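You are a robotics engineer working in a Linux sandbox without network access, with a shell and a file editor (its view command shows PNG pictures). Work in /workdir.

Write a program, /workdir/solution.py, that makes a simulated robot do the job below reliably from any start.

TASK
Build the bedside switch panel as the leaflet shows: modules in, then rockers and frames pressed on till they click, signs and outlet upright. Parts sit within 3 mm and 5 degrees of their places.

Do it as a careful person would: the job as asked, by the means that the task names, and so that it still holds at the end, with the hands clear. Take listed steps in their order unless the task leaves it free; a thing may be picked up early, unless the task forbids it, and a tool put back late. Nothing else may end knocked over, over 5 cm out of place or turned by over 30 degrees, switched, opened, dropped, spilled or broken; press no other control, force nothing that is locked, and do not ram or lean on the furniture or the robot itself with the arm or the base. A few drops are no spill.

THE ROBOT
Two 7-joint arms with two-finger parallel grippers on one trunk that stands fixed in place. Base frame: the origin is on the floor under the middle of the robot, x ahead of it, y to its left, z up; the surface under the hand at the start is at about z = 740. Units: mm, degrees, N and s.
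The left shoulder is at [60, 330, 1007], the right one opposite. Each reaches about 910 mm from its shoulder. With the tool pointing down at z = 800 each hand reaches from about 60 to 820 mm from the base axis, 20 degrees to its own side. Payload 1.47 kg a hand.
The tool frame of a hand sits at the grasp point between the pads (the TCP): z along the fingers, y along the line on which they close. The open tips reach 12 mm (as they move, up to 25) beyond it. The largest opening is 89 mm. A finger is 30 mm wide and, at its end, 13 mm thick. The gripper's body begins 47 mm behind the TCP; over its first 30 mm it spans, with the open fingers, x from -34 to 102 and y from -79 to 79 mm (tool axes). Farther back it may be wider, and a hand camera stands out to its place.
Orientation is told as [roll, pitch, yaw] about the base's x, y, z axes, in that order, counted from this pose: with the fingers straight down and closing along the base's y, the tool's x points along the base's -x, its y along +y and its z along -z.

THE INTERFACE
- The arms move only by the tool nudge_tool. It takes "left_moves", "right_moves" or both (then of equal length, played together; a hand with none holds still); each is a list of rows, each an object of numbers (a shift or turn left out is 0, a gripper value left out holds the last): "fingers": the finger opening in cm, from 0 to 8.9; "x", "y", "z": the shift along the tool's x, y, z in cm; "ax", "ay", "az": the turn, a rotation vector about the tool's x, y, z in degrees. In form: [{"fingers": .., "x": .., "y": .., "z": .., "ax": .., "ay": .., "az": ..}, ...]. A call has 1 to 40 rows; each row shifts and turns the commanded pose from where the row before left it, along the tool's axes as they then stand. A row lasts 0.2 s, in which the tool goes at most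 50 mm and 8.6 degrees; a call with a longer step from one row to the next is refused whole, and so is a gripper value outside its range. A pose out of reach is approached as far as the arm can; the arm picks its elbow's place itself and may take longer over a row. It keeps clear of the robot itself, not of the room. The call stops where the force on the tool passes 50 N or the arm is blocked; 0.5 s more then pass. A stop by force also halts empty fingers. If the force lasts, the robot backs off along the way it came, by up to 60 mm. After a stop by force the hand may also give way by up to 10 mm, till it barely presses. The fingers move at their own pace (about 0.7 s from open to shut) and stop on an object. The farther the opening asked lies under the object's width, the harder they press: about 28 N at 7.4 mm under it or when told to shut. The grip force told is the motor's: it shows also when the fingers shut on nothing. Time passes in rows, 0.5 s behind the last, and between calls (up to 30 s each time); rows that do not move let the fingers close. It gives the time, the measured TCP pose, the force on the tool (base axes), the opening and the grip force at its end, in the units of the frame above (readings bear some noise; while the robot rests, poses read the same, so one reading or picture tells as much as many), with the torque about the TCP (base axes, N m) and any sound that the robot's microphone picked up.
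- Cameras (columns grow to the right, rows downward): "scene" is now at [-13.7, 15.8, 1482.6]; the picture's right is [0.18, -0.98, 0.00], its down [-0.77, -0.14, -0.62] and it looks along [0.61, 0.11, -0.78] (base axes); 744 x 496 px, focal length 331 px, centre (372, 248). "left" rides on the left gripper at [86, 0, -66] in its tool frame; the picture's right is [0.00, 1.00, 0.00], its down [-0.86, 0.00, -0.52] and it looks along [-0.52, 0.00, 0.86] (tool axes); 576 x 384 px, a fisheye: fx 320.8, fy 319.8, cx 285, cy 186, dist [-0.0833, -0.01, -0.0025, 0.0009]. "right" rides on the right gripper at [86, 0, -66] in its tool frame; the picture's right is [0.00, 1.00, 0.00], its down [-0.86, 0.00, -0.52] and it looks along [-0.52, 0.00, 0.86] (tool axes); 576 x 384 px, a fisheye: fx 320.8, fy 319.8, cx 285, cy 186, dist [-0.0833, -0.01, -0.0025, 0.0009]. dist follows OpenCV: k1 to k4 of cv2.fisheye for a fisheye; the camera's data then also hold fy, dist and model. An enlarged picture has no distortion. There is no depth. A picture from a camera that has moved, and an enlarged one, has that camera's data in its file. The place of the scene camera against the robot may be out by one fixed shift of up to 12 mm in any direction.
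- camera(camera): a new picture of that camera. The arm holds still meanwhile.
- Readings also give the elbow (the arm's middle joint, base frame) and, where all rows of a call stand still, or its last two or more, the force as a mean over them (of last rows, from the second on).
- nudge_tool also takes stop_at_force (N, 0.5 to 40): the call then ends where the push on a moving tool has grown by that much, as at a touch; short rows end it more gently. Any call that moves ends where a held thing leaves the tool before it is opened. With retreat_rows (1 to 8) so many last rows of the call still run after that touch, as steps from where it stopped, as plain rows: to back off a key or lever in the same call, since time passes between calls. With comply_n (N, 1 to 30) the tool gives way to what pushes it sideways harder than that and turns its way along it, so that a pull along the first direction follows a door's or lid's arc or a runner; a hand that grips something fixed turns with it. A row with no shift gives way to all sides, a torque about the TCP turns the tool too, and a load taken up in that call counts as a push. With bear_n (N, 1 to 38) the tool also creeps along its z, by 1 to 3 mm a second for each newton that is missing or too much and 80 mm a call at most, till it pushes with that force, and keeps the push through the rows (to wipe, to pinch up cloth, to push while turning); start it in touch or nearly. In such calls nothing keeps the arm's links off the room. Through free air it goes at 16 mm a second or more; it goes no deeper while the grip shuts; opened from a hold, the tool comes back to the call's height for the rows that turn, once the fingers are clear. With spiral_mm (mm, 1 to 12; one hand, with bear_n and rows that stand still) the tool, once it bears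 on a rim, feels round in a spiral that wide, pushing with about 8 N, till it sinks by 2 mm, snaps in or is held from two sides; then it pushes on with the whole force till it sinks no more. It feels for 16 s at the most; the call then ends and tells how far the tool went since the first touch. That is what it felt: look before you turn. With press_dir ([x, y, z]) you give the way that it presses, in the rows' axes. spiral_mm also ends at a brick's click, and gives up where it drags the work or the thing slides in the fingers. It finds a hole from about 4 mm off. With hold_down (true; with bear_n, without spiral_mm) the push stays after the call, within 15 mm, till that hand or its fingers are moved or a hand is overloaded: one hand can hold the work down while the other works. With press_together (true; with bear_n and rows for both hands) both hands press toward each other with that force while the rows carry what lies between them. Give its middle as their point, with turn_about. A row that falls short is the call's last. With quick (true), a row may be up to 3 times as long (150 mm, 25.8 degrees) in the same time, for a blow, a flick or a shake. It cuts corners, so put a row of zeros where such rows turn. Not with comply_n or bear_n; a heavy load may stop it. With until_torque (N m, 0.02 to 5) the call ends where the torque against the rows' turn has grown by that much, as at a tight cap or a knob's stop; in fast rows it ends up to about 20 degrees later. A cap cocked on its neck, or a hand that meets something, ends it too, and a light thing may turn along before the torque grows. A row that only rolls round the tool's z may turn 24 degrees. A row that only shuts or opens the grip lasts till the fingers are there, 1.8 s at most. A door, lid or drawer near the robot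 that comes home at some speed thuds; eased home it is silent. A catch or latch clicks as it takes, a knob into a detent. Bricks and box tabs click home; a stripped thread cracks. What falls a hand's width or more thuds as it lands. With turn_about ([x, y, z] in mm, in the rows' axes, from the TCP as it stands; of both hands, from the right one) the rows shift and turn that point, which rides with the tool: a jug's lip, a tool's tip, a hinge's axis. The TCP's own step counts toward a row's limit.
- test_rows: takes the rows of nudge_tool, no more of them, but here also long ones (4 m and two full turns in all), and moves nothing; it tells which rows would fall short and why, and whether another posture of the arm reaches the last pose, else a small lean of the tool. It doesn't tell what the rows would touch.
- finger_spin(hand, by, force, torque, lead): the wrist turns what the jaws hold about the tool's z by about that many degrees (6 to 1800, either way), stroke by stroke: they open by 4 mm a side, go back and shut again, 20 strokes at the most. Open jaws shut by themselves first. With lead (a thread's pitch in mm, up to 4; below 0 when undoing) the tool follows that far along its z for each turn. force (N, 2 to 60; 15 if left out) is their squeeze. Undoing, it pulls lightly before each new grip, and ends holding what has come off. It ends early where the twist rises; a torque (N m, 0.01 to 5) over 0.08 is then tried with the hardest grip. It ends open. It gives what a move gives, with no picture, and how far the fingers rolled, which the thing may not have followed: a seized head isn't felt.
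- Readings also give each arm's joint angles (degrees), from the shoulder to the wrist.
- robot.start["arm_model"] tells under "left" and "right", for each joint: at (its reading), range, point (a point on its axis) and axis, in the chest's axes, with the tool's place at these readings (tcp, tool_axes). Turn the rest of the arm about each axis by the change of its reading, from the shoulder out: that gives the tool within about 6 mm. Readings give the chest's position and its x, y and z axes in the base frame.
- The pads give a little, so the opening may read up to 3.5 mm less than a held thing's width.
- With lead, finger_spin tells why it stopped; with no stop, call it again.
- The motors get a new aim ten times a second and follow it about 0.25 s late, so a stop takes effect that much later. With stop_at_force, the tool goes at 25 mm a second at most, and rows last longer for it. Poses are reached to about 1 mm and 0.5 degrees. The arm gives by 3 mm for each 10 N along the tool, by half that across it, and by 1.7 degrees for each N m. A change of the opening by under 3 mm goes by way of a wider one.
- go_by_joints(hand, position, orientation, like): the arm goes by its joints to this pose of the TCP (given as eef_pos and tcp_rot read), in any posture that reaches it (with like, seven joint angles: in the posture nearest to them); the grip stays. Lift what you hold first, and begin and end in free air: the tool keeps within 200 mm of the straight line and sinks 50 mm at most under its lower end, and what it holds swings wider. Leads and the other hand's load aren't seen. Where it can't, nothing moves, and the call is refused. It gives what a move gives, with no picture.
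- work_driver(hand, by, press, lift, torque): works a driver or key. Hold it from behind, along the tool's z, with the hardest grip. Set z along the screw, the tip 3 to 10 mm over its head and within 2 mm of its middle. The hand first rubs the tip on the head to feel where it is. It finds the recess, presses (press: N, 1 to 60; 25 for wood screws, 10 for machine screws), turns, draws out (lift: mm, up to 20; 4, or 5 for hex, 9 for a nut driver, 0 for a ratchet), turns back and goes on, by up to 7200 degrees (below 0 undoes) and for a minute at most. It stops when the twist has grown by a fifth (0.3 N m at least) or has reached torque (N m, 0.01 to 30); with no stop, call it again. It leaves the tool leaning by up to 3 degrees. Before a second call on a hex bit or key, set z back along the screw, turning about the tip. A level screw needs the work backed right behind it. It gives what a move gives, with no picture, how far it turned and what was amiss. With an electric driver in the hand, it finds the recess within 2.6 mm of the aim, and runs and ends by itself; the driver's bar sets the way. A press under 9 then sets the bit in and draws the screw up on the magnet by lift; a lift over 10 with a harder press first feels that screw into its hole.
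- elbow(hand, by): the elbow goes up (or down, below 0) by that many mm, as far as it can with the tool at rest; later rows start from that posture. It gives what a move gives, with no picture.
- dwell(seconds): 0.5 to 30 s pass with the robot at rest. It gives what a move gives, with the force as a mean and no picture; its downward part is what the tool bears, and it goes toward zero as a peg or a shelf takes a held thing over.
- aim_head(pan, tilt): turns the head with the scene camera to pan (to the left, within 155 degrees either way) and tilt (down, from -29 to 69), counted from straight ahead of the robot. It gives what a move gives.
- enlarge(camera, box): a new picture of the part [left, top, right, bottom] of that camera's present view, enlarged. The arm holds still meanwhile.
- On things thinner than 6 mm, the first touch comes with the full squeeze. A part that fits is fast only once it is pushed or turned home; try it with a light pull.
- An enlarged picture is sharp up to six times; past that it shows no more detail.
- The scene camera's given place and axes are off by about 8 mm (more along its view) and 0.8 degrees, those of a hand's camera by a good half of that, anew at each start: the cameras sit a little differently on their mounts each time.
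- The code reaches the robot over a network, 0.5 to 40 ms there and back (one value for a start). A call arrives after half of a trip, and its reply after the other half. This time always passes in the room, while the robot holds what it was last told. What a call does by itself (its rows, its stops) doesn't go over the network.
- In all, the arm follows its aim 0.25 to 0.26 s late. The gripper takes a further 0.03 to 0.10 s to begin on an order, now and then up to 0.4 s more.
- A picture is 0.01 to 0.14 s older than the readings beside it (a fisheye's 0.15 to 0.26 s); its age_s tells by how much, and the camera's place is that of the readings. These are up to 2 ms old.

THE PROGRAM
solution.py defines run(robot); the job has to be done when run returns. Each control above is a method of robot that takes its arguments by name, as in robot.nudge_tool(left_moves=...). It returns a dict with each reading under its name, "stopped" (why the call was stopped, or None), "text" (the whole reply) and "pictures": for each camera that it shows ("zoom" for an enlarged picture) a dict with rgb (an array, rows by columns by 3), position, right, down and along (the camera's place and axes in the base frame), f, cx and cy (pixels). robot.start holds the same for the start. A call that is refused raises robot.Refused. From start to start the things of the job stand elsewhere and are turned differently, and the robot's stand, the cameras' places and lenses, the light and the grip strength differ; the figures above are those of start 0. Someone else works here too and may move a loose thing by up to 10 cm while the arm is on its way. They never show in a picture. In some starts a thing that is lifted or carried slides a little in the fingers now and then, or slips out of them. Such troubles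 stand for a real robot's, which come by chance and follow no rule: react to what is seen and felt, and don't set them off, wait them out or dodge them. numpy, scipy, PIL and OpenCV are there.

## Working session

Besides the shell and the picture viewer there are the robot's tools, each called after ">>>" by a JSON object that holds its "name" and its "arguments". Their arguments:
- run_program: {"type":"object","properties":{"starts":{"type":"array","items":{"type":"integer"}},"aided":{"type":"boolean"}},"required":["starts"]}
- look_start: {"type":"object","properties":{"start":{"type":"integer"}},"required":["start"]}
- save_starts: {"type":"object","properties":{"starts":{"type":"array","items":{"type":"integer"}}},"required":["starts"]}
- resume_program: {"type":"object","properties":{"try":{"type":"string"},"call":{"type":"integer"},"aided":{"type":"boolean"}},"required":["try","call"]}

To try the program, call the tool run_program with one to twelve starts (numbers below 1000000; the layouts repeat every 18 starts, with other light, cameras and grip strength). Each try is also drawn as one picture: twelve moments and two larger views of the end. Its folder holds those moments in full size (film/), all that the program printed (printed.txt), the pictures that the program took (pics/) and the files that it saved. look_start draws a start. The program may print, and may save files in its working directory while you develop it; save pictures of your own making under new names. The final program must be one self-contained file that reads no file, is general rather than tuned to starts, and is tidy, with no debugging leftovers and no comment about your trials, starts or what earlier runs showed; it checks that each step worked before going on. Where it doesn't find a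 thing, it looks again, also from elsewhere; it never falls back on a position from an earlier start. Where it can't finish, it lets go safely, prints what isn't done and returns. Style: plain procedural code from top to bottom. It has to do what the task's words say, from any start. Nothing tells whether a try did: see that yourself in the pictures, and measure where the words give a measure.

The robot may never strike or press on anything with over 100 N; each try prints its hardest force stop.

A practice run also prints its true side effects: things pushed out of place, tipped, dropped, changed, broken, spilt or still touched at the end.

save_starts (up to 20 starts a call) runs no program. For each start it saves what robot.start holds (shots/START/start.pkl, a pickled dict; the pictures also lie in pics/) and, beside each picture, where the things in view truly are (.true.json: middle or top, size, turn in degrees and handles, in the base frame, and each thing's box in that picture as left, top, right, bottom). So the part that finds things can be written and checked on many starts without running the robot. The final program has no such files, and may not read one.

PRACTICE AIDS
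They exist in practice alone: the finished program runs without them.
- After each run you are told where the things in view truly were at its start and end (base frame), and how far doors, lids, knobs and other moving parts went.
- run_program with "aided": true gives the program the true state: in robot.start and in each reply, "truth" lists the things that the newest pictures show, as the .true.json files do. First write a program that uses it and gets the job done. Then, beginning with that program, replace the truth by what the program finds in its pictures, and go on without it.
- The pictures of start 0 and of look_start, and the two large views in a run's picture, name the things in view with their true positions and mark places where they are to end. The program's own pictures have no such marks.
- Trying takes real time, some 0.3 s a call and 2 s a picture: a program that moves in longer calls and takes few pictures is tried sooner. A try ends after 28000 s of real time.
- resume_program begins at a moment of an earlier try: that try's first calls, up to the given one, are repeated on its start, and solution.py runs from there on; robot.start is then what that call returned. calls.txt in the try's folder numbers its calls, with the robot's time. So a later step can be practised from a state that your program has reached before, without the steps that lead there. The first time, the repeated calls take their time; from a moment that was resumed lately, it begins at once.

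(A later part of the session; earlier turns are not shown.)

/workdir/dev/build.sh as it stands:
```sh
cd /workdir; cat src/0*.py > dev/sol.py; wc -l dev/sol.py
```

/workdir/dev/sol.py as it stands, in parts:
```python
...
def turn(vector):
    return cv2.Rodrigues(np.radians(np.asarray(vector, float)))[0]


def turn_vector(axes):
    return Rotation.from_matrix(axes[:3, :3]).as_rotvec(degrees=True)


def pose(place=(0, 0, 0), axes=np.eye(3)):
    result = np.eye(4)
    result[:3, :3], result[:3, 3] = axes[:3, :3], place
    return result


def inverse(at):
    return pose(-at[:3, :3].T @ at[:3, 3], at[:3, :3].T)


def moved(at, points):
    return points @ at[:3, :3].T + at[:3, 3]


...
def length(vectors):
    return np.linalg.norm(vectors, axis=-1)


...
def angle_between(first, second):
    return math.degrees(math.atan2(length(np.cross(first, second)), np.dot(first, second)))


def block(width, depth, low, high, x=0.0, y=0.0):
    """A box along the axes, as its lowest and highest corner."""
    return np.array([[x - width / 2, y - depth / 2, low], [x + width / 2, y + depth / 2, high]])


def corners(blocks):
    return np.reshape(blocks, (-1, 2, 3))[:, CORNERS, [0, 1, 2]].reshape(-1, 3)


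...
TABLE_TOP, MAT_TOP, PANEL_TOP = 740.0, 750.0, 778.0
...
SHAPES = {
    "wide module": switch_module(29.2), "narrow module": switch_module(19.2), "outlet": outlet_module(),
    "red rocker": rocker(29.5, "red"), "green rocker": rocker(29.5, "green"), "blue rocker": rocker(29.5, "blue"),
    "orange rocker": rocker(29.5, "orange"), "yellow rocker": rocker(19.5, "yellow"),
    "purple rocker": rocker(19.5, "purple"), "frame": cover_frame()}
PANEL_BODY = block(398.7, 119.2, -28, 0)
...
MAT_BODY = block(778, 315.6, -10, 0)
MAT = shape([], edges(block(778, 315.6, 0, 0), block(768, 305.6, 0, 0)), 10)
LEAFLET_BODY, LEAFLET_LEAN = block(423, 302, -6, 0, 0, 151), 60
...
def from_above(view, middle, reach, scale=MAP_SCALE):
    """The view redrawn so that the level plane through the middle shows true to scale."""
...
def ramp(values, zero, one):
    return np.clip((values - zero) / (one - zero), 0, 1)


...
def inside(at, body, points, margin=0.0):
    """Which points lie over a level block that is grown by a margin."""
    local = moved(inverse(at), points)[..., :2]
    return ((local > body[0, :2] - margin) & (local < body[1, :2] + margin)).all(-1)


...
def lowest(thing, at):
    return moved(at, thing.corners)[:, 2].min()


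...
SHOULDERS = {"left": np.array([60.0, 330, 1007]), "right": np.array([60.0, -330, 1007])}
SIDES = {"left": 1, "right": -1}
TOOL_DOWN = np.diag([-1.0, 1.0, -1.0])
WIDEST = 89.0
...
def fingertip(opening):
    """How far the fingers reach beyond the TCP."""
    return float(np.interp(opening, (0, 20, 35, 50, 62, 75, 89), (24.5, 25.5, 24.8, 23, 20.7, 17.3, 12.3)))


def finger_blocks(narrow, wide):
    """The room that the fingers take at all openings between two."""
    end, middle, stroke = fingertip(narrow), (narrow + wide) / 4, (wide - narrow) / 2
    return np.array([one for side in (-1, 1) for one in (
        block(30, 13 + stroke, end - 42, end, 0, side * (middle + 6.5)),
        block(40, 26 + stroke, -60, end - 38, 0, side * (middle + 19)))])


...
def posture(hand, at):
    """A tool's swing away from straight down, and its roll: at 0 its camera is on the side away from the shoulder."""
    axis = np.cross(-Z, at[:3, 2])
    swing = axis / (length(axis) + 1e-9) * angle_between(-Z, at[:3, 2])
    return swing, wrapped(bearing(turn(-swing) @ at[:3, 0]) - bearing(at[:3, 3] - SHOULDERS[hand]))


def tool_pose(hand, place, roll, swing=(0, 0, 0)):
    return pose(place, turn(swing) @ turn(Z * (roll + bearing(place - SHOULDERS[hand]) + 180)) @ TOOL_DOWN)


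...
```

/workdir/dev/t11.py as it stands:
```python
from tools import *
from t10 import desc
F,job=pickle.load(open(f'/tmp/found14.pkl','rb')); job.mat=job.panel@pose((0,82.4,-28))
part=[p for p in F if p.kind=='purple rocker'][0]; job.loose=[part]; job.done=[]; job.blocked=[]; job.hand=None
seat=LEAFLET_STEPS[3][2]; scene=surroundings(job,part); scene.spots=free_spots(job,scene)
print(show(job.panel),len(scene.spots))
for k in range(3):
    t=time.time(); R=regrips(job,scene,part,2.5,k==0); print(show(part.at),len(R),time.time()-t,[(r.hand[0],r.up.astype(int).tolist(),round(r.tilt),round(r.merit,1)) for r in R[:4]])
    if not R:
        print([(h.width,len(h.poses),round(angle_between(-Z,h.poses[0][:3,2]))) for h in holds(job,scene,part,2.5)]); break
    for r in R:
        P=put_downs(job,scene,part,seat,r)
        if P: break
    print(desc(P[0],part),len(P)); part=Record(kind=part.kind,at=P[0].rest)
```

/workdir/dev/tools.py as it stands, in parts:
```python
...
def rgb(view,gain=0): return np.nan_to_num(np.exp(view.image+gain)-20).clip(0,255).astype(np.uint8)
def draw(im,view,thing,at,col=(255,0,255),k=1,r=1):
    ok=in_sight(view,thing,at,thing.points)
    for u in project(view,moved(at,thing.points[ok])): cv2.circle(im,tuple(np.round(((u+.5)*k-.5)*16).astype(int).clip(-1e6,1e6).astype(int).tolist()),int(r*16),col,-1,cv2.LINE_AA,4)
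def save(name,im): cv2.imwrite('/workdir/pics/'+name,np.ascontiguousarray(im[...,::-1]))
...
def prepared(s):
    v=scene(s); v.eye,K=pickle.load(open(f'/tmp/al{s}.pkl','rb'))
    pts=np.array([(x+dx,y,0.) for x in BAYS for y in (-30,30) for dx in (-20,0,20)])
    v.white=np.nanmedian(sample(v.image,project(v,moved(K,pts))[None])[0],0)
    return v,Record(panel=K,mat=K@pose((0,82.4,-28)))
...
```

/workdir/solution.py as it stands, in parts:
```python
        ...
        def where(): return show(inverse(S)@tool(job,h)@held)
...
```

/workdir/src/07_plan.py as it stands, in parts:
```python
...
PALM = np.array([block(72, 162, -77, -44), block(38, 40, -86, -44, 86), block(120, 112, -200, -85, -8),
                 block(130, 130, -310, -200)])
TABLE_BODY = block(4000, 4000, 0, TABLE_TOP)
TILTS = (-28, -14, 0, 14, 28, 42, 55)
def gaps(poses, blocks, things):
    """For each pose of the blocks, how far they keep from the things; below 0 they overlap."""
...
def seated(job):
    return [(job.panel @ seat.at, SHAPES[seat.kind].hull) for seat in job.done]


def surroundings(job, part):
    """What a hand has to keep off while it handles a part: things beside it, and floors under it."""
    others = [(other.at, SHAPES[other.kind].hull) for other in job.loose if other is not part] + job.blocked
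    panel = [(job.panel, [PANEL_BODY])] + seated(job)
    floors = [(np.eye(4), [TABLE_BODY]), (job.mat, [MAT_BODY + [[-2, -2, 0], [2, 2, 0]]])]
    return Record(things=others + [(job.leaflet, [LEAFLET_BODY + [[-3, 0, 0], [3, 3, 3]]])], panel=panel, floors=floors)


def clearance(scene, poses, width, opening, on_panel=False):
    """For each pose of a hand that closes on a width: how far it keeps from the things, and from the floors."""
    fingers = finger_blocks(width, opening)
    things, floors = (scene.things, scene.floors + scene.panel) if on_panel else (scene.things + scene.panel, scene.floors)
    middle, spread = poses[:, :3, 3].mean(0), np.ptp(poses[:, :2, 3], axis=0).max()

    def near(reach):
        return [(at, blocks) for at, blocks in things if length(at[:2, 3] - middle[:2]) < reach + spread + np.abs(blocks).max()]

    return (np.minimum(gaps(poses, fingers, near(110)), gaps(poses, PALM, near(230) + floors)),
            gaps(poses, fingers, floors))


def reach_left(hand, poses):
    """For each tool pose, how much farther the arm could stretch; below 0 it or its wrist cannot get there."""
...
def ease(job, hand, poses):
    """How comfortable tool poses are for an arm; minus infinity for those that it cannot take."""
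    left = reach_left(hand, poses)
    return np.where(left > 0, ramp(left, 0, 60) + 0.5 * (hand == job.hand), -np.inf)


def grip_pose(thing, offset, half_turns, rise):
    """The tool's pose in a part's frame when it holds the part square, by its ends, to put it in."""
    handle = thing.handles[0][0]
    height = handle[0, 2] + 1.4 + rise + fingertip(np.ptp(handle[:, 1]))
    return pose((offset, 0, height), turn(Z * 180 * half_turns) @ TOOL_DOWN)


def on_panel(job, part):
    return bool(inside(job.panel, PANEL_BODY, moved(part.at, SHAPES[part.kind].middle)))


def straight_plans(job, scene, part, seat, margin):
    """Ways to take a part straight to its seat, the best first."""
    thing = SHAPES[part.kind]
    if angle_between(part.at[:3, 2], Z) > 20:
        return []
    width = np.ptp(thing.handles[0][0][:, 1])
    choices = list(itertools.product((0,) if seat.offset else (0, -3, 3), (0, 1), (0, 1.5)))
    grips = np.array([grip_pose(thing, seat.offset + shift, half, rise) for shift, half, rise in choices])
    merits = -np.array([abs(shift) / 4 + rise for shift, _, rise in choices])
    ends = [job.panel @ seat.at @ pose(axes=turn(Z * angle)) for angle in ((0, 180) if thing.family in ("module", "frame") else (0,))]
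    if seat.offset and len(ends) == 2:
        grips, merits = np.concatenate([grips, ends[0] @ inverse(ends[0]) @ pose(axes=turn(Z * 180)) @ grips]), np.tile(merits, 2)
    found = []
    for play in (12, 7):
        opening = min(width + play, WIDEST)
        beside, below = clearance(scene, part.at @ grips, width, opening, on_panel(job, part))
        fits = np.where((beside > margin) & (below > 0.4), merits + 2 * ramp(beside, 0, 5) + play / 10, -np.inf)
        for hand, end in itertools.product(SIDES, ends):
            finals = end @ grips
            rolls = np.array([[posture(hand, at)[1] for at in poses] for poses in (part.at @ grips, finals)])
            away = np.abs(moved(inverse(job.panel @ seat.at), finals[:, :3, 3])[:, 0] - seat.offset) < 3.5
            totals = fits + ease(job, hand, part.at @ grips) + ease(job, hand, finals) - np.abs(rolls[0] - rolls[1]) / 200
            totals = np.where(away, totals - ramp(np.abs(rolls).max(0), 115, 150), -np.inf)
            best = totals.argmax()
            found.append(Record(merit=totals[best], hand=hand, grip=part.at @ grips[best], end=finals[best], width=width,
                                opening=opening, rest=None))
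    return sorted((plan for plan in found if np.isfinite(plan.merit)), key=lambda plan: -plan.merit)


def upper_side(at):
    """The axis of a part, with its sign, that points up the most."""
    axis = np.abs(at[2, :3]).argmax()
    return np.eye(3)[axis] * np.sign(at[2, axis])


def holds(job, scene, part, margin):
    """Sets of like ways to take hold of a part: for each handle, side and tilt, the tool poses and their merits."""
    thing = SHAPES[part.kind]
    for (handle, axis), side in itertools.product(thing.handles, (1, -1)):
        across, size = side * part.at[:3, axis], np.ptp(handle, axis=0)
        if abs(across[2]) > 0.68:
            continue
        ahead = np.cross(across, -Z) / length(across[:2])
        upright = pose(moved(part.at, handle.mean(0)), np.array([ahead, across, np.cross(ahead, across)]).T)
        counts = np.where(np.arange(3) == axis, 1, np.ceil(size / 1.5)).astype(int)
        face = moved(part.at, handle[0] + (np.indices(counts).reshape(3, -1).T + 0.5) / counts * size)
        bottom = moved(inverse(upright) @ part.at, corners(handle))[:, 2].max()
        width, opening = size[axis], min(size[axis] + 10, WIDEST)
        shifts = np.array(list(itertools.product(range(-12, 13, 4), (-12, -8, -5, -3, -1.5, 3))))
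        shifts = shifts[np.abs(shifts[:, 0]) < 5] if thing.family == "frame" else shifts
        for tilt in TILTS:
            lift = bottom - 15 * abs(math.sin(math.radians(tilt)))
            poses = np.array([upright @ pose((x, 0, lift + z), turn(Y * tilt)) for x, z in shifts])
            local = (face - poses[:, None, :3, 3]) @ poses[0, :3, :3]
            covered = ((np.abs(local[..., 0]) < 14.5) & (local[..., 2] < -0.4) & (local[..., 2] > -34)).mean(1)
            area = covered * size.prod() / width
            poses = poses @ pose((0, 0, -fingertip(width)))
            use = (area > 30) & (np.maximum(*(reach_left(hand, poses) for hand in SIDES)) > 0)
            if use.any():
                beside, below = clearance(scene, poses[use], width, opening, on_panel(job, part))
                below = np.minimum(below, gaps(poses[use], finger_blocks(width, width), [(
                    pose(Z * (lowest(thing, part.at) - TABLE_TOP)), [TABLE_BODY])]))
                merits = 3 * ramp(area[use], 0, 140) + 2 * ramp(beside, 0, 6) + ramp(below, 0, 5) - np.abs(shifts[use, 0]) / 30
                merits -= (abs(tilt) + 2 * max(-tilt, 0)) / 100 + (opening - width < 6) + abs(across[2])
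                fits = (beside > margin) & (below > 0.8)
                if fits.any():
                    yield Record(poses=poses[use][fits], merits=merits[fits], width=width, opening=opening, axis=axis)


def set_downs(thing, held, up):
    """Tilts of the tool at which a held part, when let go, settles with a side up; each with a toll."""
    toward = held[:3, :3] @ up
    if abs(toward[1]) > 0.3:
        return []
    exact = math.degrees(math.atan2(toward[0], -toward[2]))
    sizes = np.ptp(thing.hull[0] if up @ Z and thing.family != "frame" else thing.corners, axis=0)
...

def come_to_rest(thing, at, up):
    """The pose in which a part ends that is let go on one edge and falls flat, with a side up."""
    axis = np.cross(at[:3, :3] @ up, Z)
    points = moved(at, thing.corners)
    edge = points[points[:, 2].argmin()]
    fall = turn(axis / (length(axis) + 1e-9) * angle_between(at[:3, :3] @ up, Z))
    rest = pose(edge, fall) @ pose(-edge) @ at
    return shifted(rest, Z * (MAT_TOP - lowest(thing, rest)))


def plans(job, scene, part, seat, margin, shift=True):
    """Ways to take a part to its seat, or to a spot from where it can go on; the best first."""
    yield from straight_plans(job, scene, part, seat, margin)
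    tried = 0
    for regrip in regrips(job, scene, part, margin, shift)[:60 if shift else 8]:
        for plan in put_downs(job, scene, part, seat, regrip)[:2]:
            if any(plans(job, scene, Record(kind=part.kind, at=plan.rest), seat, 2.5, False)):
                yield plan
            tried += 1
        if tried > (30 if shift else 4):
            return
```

```bash
cd /workdir; python - <<'E'
p='src/07_plan.py'; s=open(p).read()
a=s.index('def surroundings'); b=s.index('def clearance')
s=s[:a]+'''def surroundings(job, part):
    """What a hand has to keep off while it handles a part, and spots on the mat with the room around them."""
    others = [(other.at, SHAPES[other.kind].hull) for other in job.loose if other is not part] + job.blocked
    scene = Record(things=others + [(job.leaflet, [LEAFLET_BODY + [[-3, 0, 0], [3, 3, 3]]])],
                   panel=[(job.panel, [PANEL_BODY])] + seated(job),
                   floors=[(np.eye(4), [TABLE_BODY]), (job.mat, [MAT_BODY + [[-2, -2, 0], [2, 2, 0]]])], stands={})
    grid = moved(job.mat, np.array(list(itertools.product(range(-348, 349, 12), range(-120, 121, 12), [2]))))
    room = gaps(np.array([pose(spot) for spot in grid]), block(0, 0, 0, 0)[None], scene.things + scene.panel)
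    chosen = []
    for k in np.argsort(length(grid - job.panel[:3, 3]) / 1000 - np.minimum(room, 60)):
        if room[k] > 18 and (length(grid[chosen] - grid[k]) > 35).all():
            chosen.append(k)
    scene.spots, scene.room = grid[chosen], room[chosen]
    return scene


'''+s[b:]
a=s.index('def grip_pose'); b=s.index('def upper_side')
s=s[:a]+'''def on_panel(job, part):
    return bool(inside(job.panel, PANEL_BODY, moved(part.at, SHAPES[part.kind].middle)))


def straight_plans(job, scene, part, seat, margin):
    """Ways to take a part by its ends, square, and carry it straight to its seat; the best first."""
    thing = SHAPES[part.kind]
    if angle_between(part.at[:3, 2], Z) > 20:
        return []
    handle = thing.handles[0][0]
    width = np.ptp(handle[:, 1])
    choices = np.array(list(itertools.product((0,) if seat.offset else (0, -3, 3), (1.4, 2.9), (0, 180))))
    grips = np.array([pose((seat.offset + shift, 0, handle[0, 2] + rise + fingertip(width)), turn(Z * roll) @ TOOL_DOWN)
                      for shift, rise, roll in choices])
    ends = job.panel @ seat.at @ grips
    found = []
    for spin, play in itertools.product((0, 180) if thing.family in ("module", "frame") else (0,), (12, 7)):
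        at, opening = part.at @ pose(axes=turn(Z * spin)), min(width + play, WIDEST)
        beside, below = clearance(scene, at @ grips, width, opening, on_panel(job, part))
        merits = 2 * ramp(beside, 0, 5) + play / 10 - np.abs(choices[:, 0]) / 4 - choices[:, 1]
        for hand in SIDES:
            rolls = np.array([[posture(hand, one)[1] for one in poses] for poses in (at @ grips, ends)])
            totals = merits + ease(job, hand, at @ grips) + ease(job, hand, ends) - np.abs(rolls[0] - rolls[1]) / 200
            totals = np.where((beside > margin) & (below > 0.4), totals - ramp(np.abs(rolls).max(0), 115, 150), -np.inf)
            best = totals.argmax()
            found.append(Record(merit=totals[best], hand=hand, grip=at @ grips[best], held=inverse(grips[best]),
                                width=width, opening=opening, slim=False, end=ends[best], rest=None))
    return best_first(found)


def best_first(plans):
    return sorted((plan for plan in plans if np.isfinite(plan.merit)), key=lambda plan: -plan.merit)


'''+s[b:]
a=s.index('def holds'); b=s.index('def come_to_rest')
s=s[:a]+'''def holds(job, scene, part, margin):
    """Sets of like ways to take hold of a part: for each handle, side and tilt, the tool poses and their merits."""
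    thing = SHAPES[part.kind]
    its_floor = [(pose(Z * (lowest(thing, part.at) - TABLE_TOP)), [TABLE_BODY])]
    sideways = (-4, 0, 4) if thing.family == "frame" else range(-14, 15, 2)
    shifts = np.array([(x, 0, z) for x in sideways for z in (-12, -8, -5, -3, -1.2, 3)])
    for (handle, axis), side in itertools.product(thing.handles, (1, -1)):
        across, size = side * part.at[:3, axis], np.ptp(handle, axis=0)
        if abs(across[2]) > 0.68:
            continue
        ahead = np.cross(across, -Z) / length(across[:2])
        upright = pose(moved(part.at, handle.mean(0)), np.array([ahead, across, np.cross(ahead, across)]).T)
        counts = np.where(np.arange(3) == axis, 1, np.ceil(size)).astype(int)
        face = moved(part.at, handle[0] + (np.indices(counts).reshape(3, -1).T + 0.5) / counts * size)
        bottom = moved(inverse(upright) @ part.at, corners(handle))[:, 2].max()
        width, opening = size[axis], min(size[axis] + 10, WIDEST)
        for tilt in TILTS:
            poses = np.tile(upright @ pose(axes=turn(Y * tilt)), (len(shifts), 1, 1))
            tips = moved(upright, shifts + Z * (bottom - 15 * abs(math.sin(math.radians(tilt)))))
            poses[:, :3, 3] = tips - poses[0, :3, 2] * fingertip(width)
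            local = (face - tips[:, None]) @ poses[0, :3, :3]
            areas = ((np.abs(local[..., 0]) < 15) & (np.abs(local[..., 2] + 17) < 17)).mean(1) * size.prod() / width
            use = (areas > 30) & (np.maximum(*(reach_left(hand, poses) for hand in SIDES)) > 0)
            if not use.any():
                continue
            poses, areas = poses[use], areas[use]
            beside, below = clearance(scene, poses, width, opening, on_panel(job, part))
            below = np.minimum(below, gaps(poses, finger_blocks(width, width), its_floor))
            merits = 3 * np.sqrt(ramp(areas, 20, 140)) + 2 * ramp(beside, 0, 6) + ramp(below, 0, 5)
            merits -= np.abs(shifts[use, 0]) / 30 + steepness(tilt) + (opening - width < 6) + abs(across[2])
            use = (beside > margin) & (below > 0.8)
            if use.any():
                yield Record(poses=poses[use], merits=merits[use], areas=areas[use], width=width, opening=opening)


def steepness(tilt):
    return max(tilt, -2 * tilt) ** 2 / 3000


def set_downs(thing, held, up):
    """Tilts of the tool at which a held part, when let go, settles with a side up; each with a toll."""
    toward = held[:3, :3] @ up
    if abs(toward[1]) > 0.3:
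        return []
    exact = math.degrees(math.atan2(toward[0], -toward[2]))
    size = np.ptp(thing.corners, axis=0)
    tipping = math.degrees(math.atan2(np.abs(np.cross(held[1, :3], up)) @ size - 2.6, np.abs(up) @ size))
    tilts = [(exact + share * tipping, 2 * abs(share)) for share in (0, -0.3, 0.3, -0.55, 0.55)]
    return [(tilt, toll + steepness(tilt)) for tilt, toll in tilts if TILTS[0] - 2 < tilt < TILTS[-1] + 2]


def hang(thing, helds, width, tilt):
    """For each hold, with the tool at a tilt: how far the part hangs under the TCP, and under the fingers."""
    tilted = pose(axes=TOOL_DOWN @ turn(Y * tilt))
    rows = (tilted @ helds)[..., 2, :]
    bottom = (rows[..., :3] @ thing.corners.T).min(-1) + rows[..., 3]
    return -bottom, moved(tilted, corners(finger_blocks(width, width)))[:, 2].min() - bottom


def regrips(job, scene, part, margin, shift):
    """Ways to take a part and set it down more nearly face up or, if a shift will do, just elsewhere; best first."""
    thing, now = SHAPES[part.kind], upper_side(part.at)
    ups = [up for up in np.concatenate([np.eye(3), -np.eye(3)]) if up @ Z > now @ Z or shift and up @ now > 0]
    found = []
    for hold in holds(job, scene, part, margin) if ups else ():
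        helds = np.linalg.inv(hold.poses) @ part.at
        for up, hand in itertools.product(ups, SIDES):
            for tilt, toll in set_downs(thing, helds[0], up):
                free = hang(thing, helds, hold.width, tilt)[1]
                merits = np.where(free > -2, hold.merits + ramp(free, -2, 4) + ease(job, hand, hold.poses), -np.inf)
                best = merits.argmax()
                found.append(Record(merit=merits[best] - toll + 10 * (up @ Z), hand=hand, grip=hold.poses[best],
                                    held=helds[best], width=hold.width, opening=hold.opening,
                                    slim=hold.areas[best] < 60, tilt=tilt, up=up))
    return best_first(found)


def put_downs(job, scene, part, seat, plan):
    """The plan of a regrip, completed in turn by each place on the mat where it can end; the best first."""
    thing, hand, goal = SHAPES[part.kind], plan.hand, (job.panel @ seat.at)[:3, 3]
    rolls = np.arange(-135, 136, 15)
    if hand not in scene.stands:
        scene.stands[hand] = np.array([[tool_pose(hand, spot, roll) for roll in rolls] for spot in scene.spots])
    ends = scene.stands[hand] @ pose(axes=turn(Y * plan.tilt))
    ends[..., :3, 3] -= ends[..., :3, :3] @ moved(plan.held, thing.middle)
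    under_tcp, under_fingers = hang(thing, plan.held, plan.width, plan.tilt)
    ends[..., 2, 3] = MAT_TOP + under_tcp - min(under_fingers, 0)
    outward = {one: (scene.spots - SHOULDERS[one])[:, :2] for one in SIDES}
    merits = 2 * ramp(scene.room, 20, 60) - (length(scene.spots - part.at[:3, 3]) + length(scene.spots - goal)) / 400
    merits = merits[:, None] + ease(job, hand, ends.reshape(-1, 4, 4)).reshape(-1, len(rolls)) - np.abs(rolls) / 200
    if plan.up @ Z > 0:
        takers = [length(outward[one]) for one in SIDES if length((goal - SHOULDERS[one])[:2]) < 710]
        merits += 10 * ramp(np.min(takers or [length(outward[hand])], 0), 715, 670)[:, None]
    else:
        leaning = scene.stands[hand][:, len(rolls) // 2] @ pose(Z * -14, turn(Y * TILTS[-1])) @ pose(Z * -24)
        merits += (3 * (gaps(leaning, PALM, scene.things + scene.panel) > 3) + 2 * ramp(length(outward[hand]), 640, 560))[:, None]
        hinges = (ends @ plan.held)[..., :2, 0 if plan.up @ Y else 1]
        merits -= 5 * np.abs((hinges * outward[hand][:, None]).sum(2)) / length(outward[hand])[:, None]
    order = [k for k in np.argsort(-merits.ravel())[:120] if np.isfinite(merits.flat[k])]
    if order:
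        ends, merits = ends.reshape(-1, 4, 4)[order], merits.ravel()[order]
        room = np.minimum(clearance(scene, ends, plan.width, plan.opening)[0],
                          gaps(ends @ plan.held, thing.hull, scene.things + scene.panel) - 3)
        for k in np.argsort(-merits - 2 * ramp(room, 4, 14)):
            if room[k] > 4:
                yield Record(**{**vars(plan), "end": ends[k], "rest": come_to_rest(thing, ends[k] @ plan.held, plan.up)})


'''+s[b:]
a=s.index('def plans(')
s=s[:a]+'''def alike(first, second, distance, angle):
    return length((first - second)[:3, 3]) < distance and length(turn_vector(inverse(first) @ second)) < angle


def plans(job, scene, part, seat, margin, shift=True):
    """Ways to take a part to its seat, or to a spot from where it can go on; the best first."""
    yield from straight_plans(job, scene, part, seat, margin)
    dead_ends = []
    for regrip in regrips(job, scene, part, margin, shift)[:40 if shift else 6]:
        fresh = (plan for plan in put_downs(job, scene, part, seat, regrip)
                 if not any(alike(plan.rest, other, 30, 40) for other in dead_ends))
        for plan in itertools.islice(fresh, 3):
            if any(plans(job, scene, Record(kind=part.kind, at=plan.rest), seat, 2.5, False)):
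                yield plan
                break
            dead_ends.append(plan.rest)
        if len(dead_ends) > (20 if shift else 3):
            return
'''
open(p,'w').write(s)
E
sh dev/build.sh; cd dev; sed -i 's/; scene.spots=free_spots(job,scene)//' t10.py t11.py; OMP_NUM_THREADS=1 python t10.py -v 0 14;  OMP_NUM_THREADS=1 python t10.py | tr '\n' ';'
```

```text
1078 dev/sol.py
== 0 moves 28 switches 6 11s
wide module: l w49 ((-38.0), (16.0))->((0.0), (30.0)) up[0 0 1] [553. 214.] m2.5 0.8s
wide module: l w49 ((22.0), (14.0))->((-0.0), (10.0)) up[-1  0  0] [621. 497.] m2.5 0.8s | l w49 ((-0.0), (-14.0))->((-0.0), (55.0)) up[0 0 1] [631. 500.] m2.5 0.6s
narrow module: l w19 ((22.0), (0.0))->((0.0), (0.0)) up[0 0 1] [553. 214.] m2.5 1.1s
narrow module: l w49 ((-146.0), (0.0))->((-0.0), (4.0)) up[-1  0  0] [654. 507.] m2.5 0.8s | l w49 ((-0.0), (55.0))->((0.0), (-27.0)) up[0 0 1] [556. 346.] m2.5 0.5s
narrow module: l w49 ((67.0), (-14.0))->((-0.0), (52.0)) up[0 0 1] [635. 502.] m2.5 0.6s
red rocker: r w50 ((64.0), (0.0))->((0.0), (0.0)) up[0 0 1] [577.  10.] m2.5 0.7s
purple rocker: l w50 ((-25.0), (1.0))->((0.0), (-2.0)) up[0 0 1] [567.  81.] m2.5 1.1s
== 14 moves 26 switches 6 14s
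wide module: l w49 ((39.0), (28.0))->((0.0), (24.0)) up[-1  0  0] [499.  -5.] m2.5 1.0s | l w49 ((0.0), (-14.0))->((0.0), (55.0)) up[0 0 1] [520. -83.] m2.5 0.8s
orange rocker: r w50 ((-64.0), (0.0))->((-15.0), (0.0)) up[0 0 1] [453.  93.] m2.5 1.1s
yellow rocker: l w50 ((57.0), (8.0))->((-0.0), (8.0)) up[0 0 1] [451. 201.] m2.5 0.9s
purple rocker: l w50 ((30.0), (14.0))->((0.0), (12.0)) up[ 0  0 -1] [525. -87.] m2.5 3.5s | l w50 ((0.0), (55.0))->((0.0), (-26.0)) up[-1  0  0] [457.  17.] m2.5 1.3s | l w50 ((0.0), (42.0))->((-0.0), (-12.0)) up[0 0 1] [456.  18.] m2.5 0.9s
== 0 moves 28 switches 6 11s;== 1 moves 23 switches 6 7s;== 2 moves 21 switches 7 7s;== 3 moves 18 switches 4 4s;== 4 moves 25 switches 6 9s;== 5 moves 21 switches 7 7s;purple rocker: FAIL [ 535.2 -214.   740. ] yaw -80.0 up [0. 0. 1.] 1.0s;== 6 moves 25 switches 7 8s;== 7 moves 21 switches 4 6s;== 8 moves 20 switches 5 6s;== 9 moves 23 switches 2 8s;== 10 moves 21 switches 6 6s;== 11 moves 19 switches 6 6s;== 12 moves 24 switches 6 9s;blue rocker: FAIL [ 758.8 -406.   747.5] yaw -14.4 up [-0.01 -0.27  0.96] 0.7s;== 13 moves 22 switches 8 7s;== 14 moves 26 switches 6 13s;== 15 moves 20 switches 6 6s;narrow module: l w49 ((26.0), (28.0))->((0.0), (24.0)) up[-1  0  0] [454. 461.] m0.5 0.8s | l w49 ((0.0), (-28.0))->((-16.0), (54.0)) up[0 0 1] [468. 466.] m2.5 0.5s;== 16 moves 19 switches 5 4s;== 17 moves 24 switches 10 9s;
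```

```bash
cd /workdir; grep -rh -i "fall short\|all rows\|every row\|reached" runs/00[2-8]*/printed.txt | sed 's/[0-9.]\+/N/g' | cut -c1-260 | sort | uniq -c | sort -rn | head -8; grep -n "test_rows" runs/00*/solution.py | head -3; grep -rh "joints allow" runs/*/printed.txt | head -2 | cut -c1-300
```

```text
      1 {'stopped': None, 'text': 'left hand would fall short: row N (row N: the arm is stretched; short by N mm and N degrees; no clear posture reaches the last pose from here)', 'left hand would fall short': 'row N (row N: the arm is stretched; short by N mm and N d
runs/006_start0/solution.py:20:    print(robot.test_rows(left_moves=[dict(x=100.,z=10.)]))
2.0 right [ 450 -350 1000] [449.6, -348.1, 999.2] [0.1, 0.0, 0.1] F [-1.0, -0.8, -0.8] T [0.0, -0.01, -0.01] op 88.6 0.1 None ["right joints allow a turn about the tool's z of: [360.0, 0.0]"]
right joints allow a turn about the tool's z of: [360.0, 0.0]
```

```bash
cd /workdir/dev; cat > t9.py <<'E'
from tools import *
ims=[]
for s,c in ((5,(535,-214,750)),(12,(758,-406,750))):
    v,job=prepared(s); F,job=pickle.load(open(f'/tmp/found{s}.pkl','rb'))
    a=from_above(v,np.array(c,float),100,3); im=rgb(a)
    for p in F: draw(im,a,SHAPES[p.kind],p.at,r=1)
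    draw(im,a,MAT,job.panel@pose((0,82.4,-28)),(0,255,0))
    ims.append(np.rot90(im))
save('a.png',grid(ims,2))
E
python t9.py
```

```text
(no output)
```

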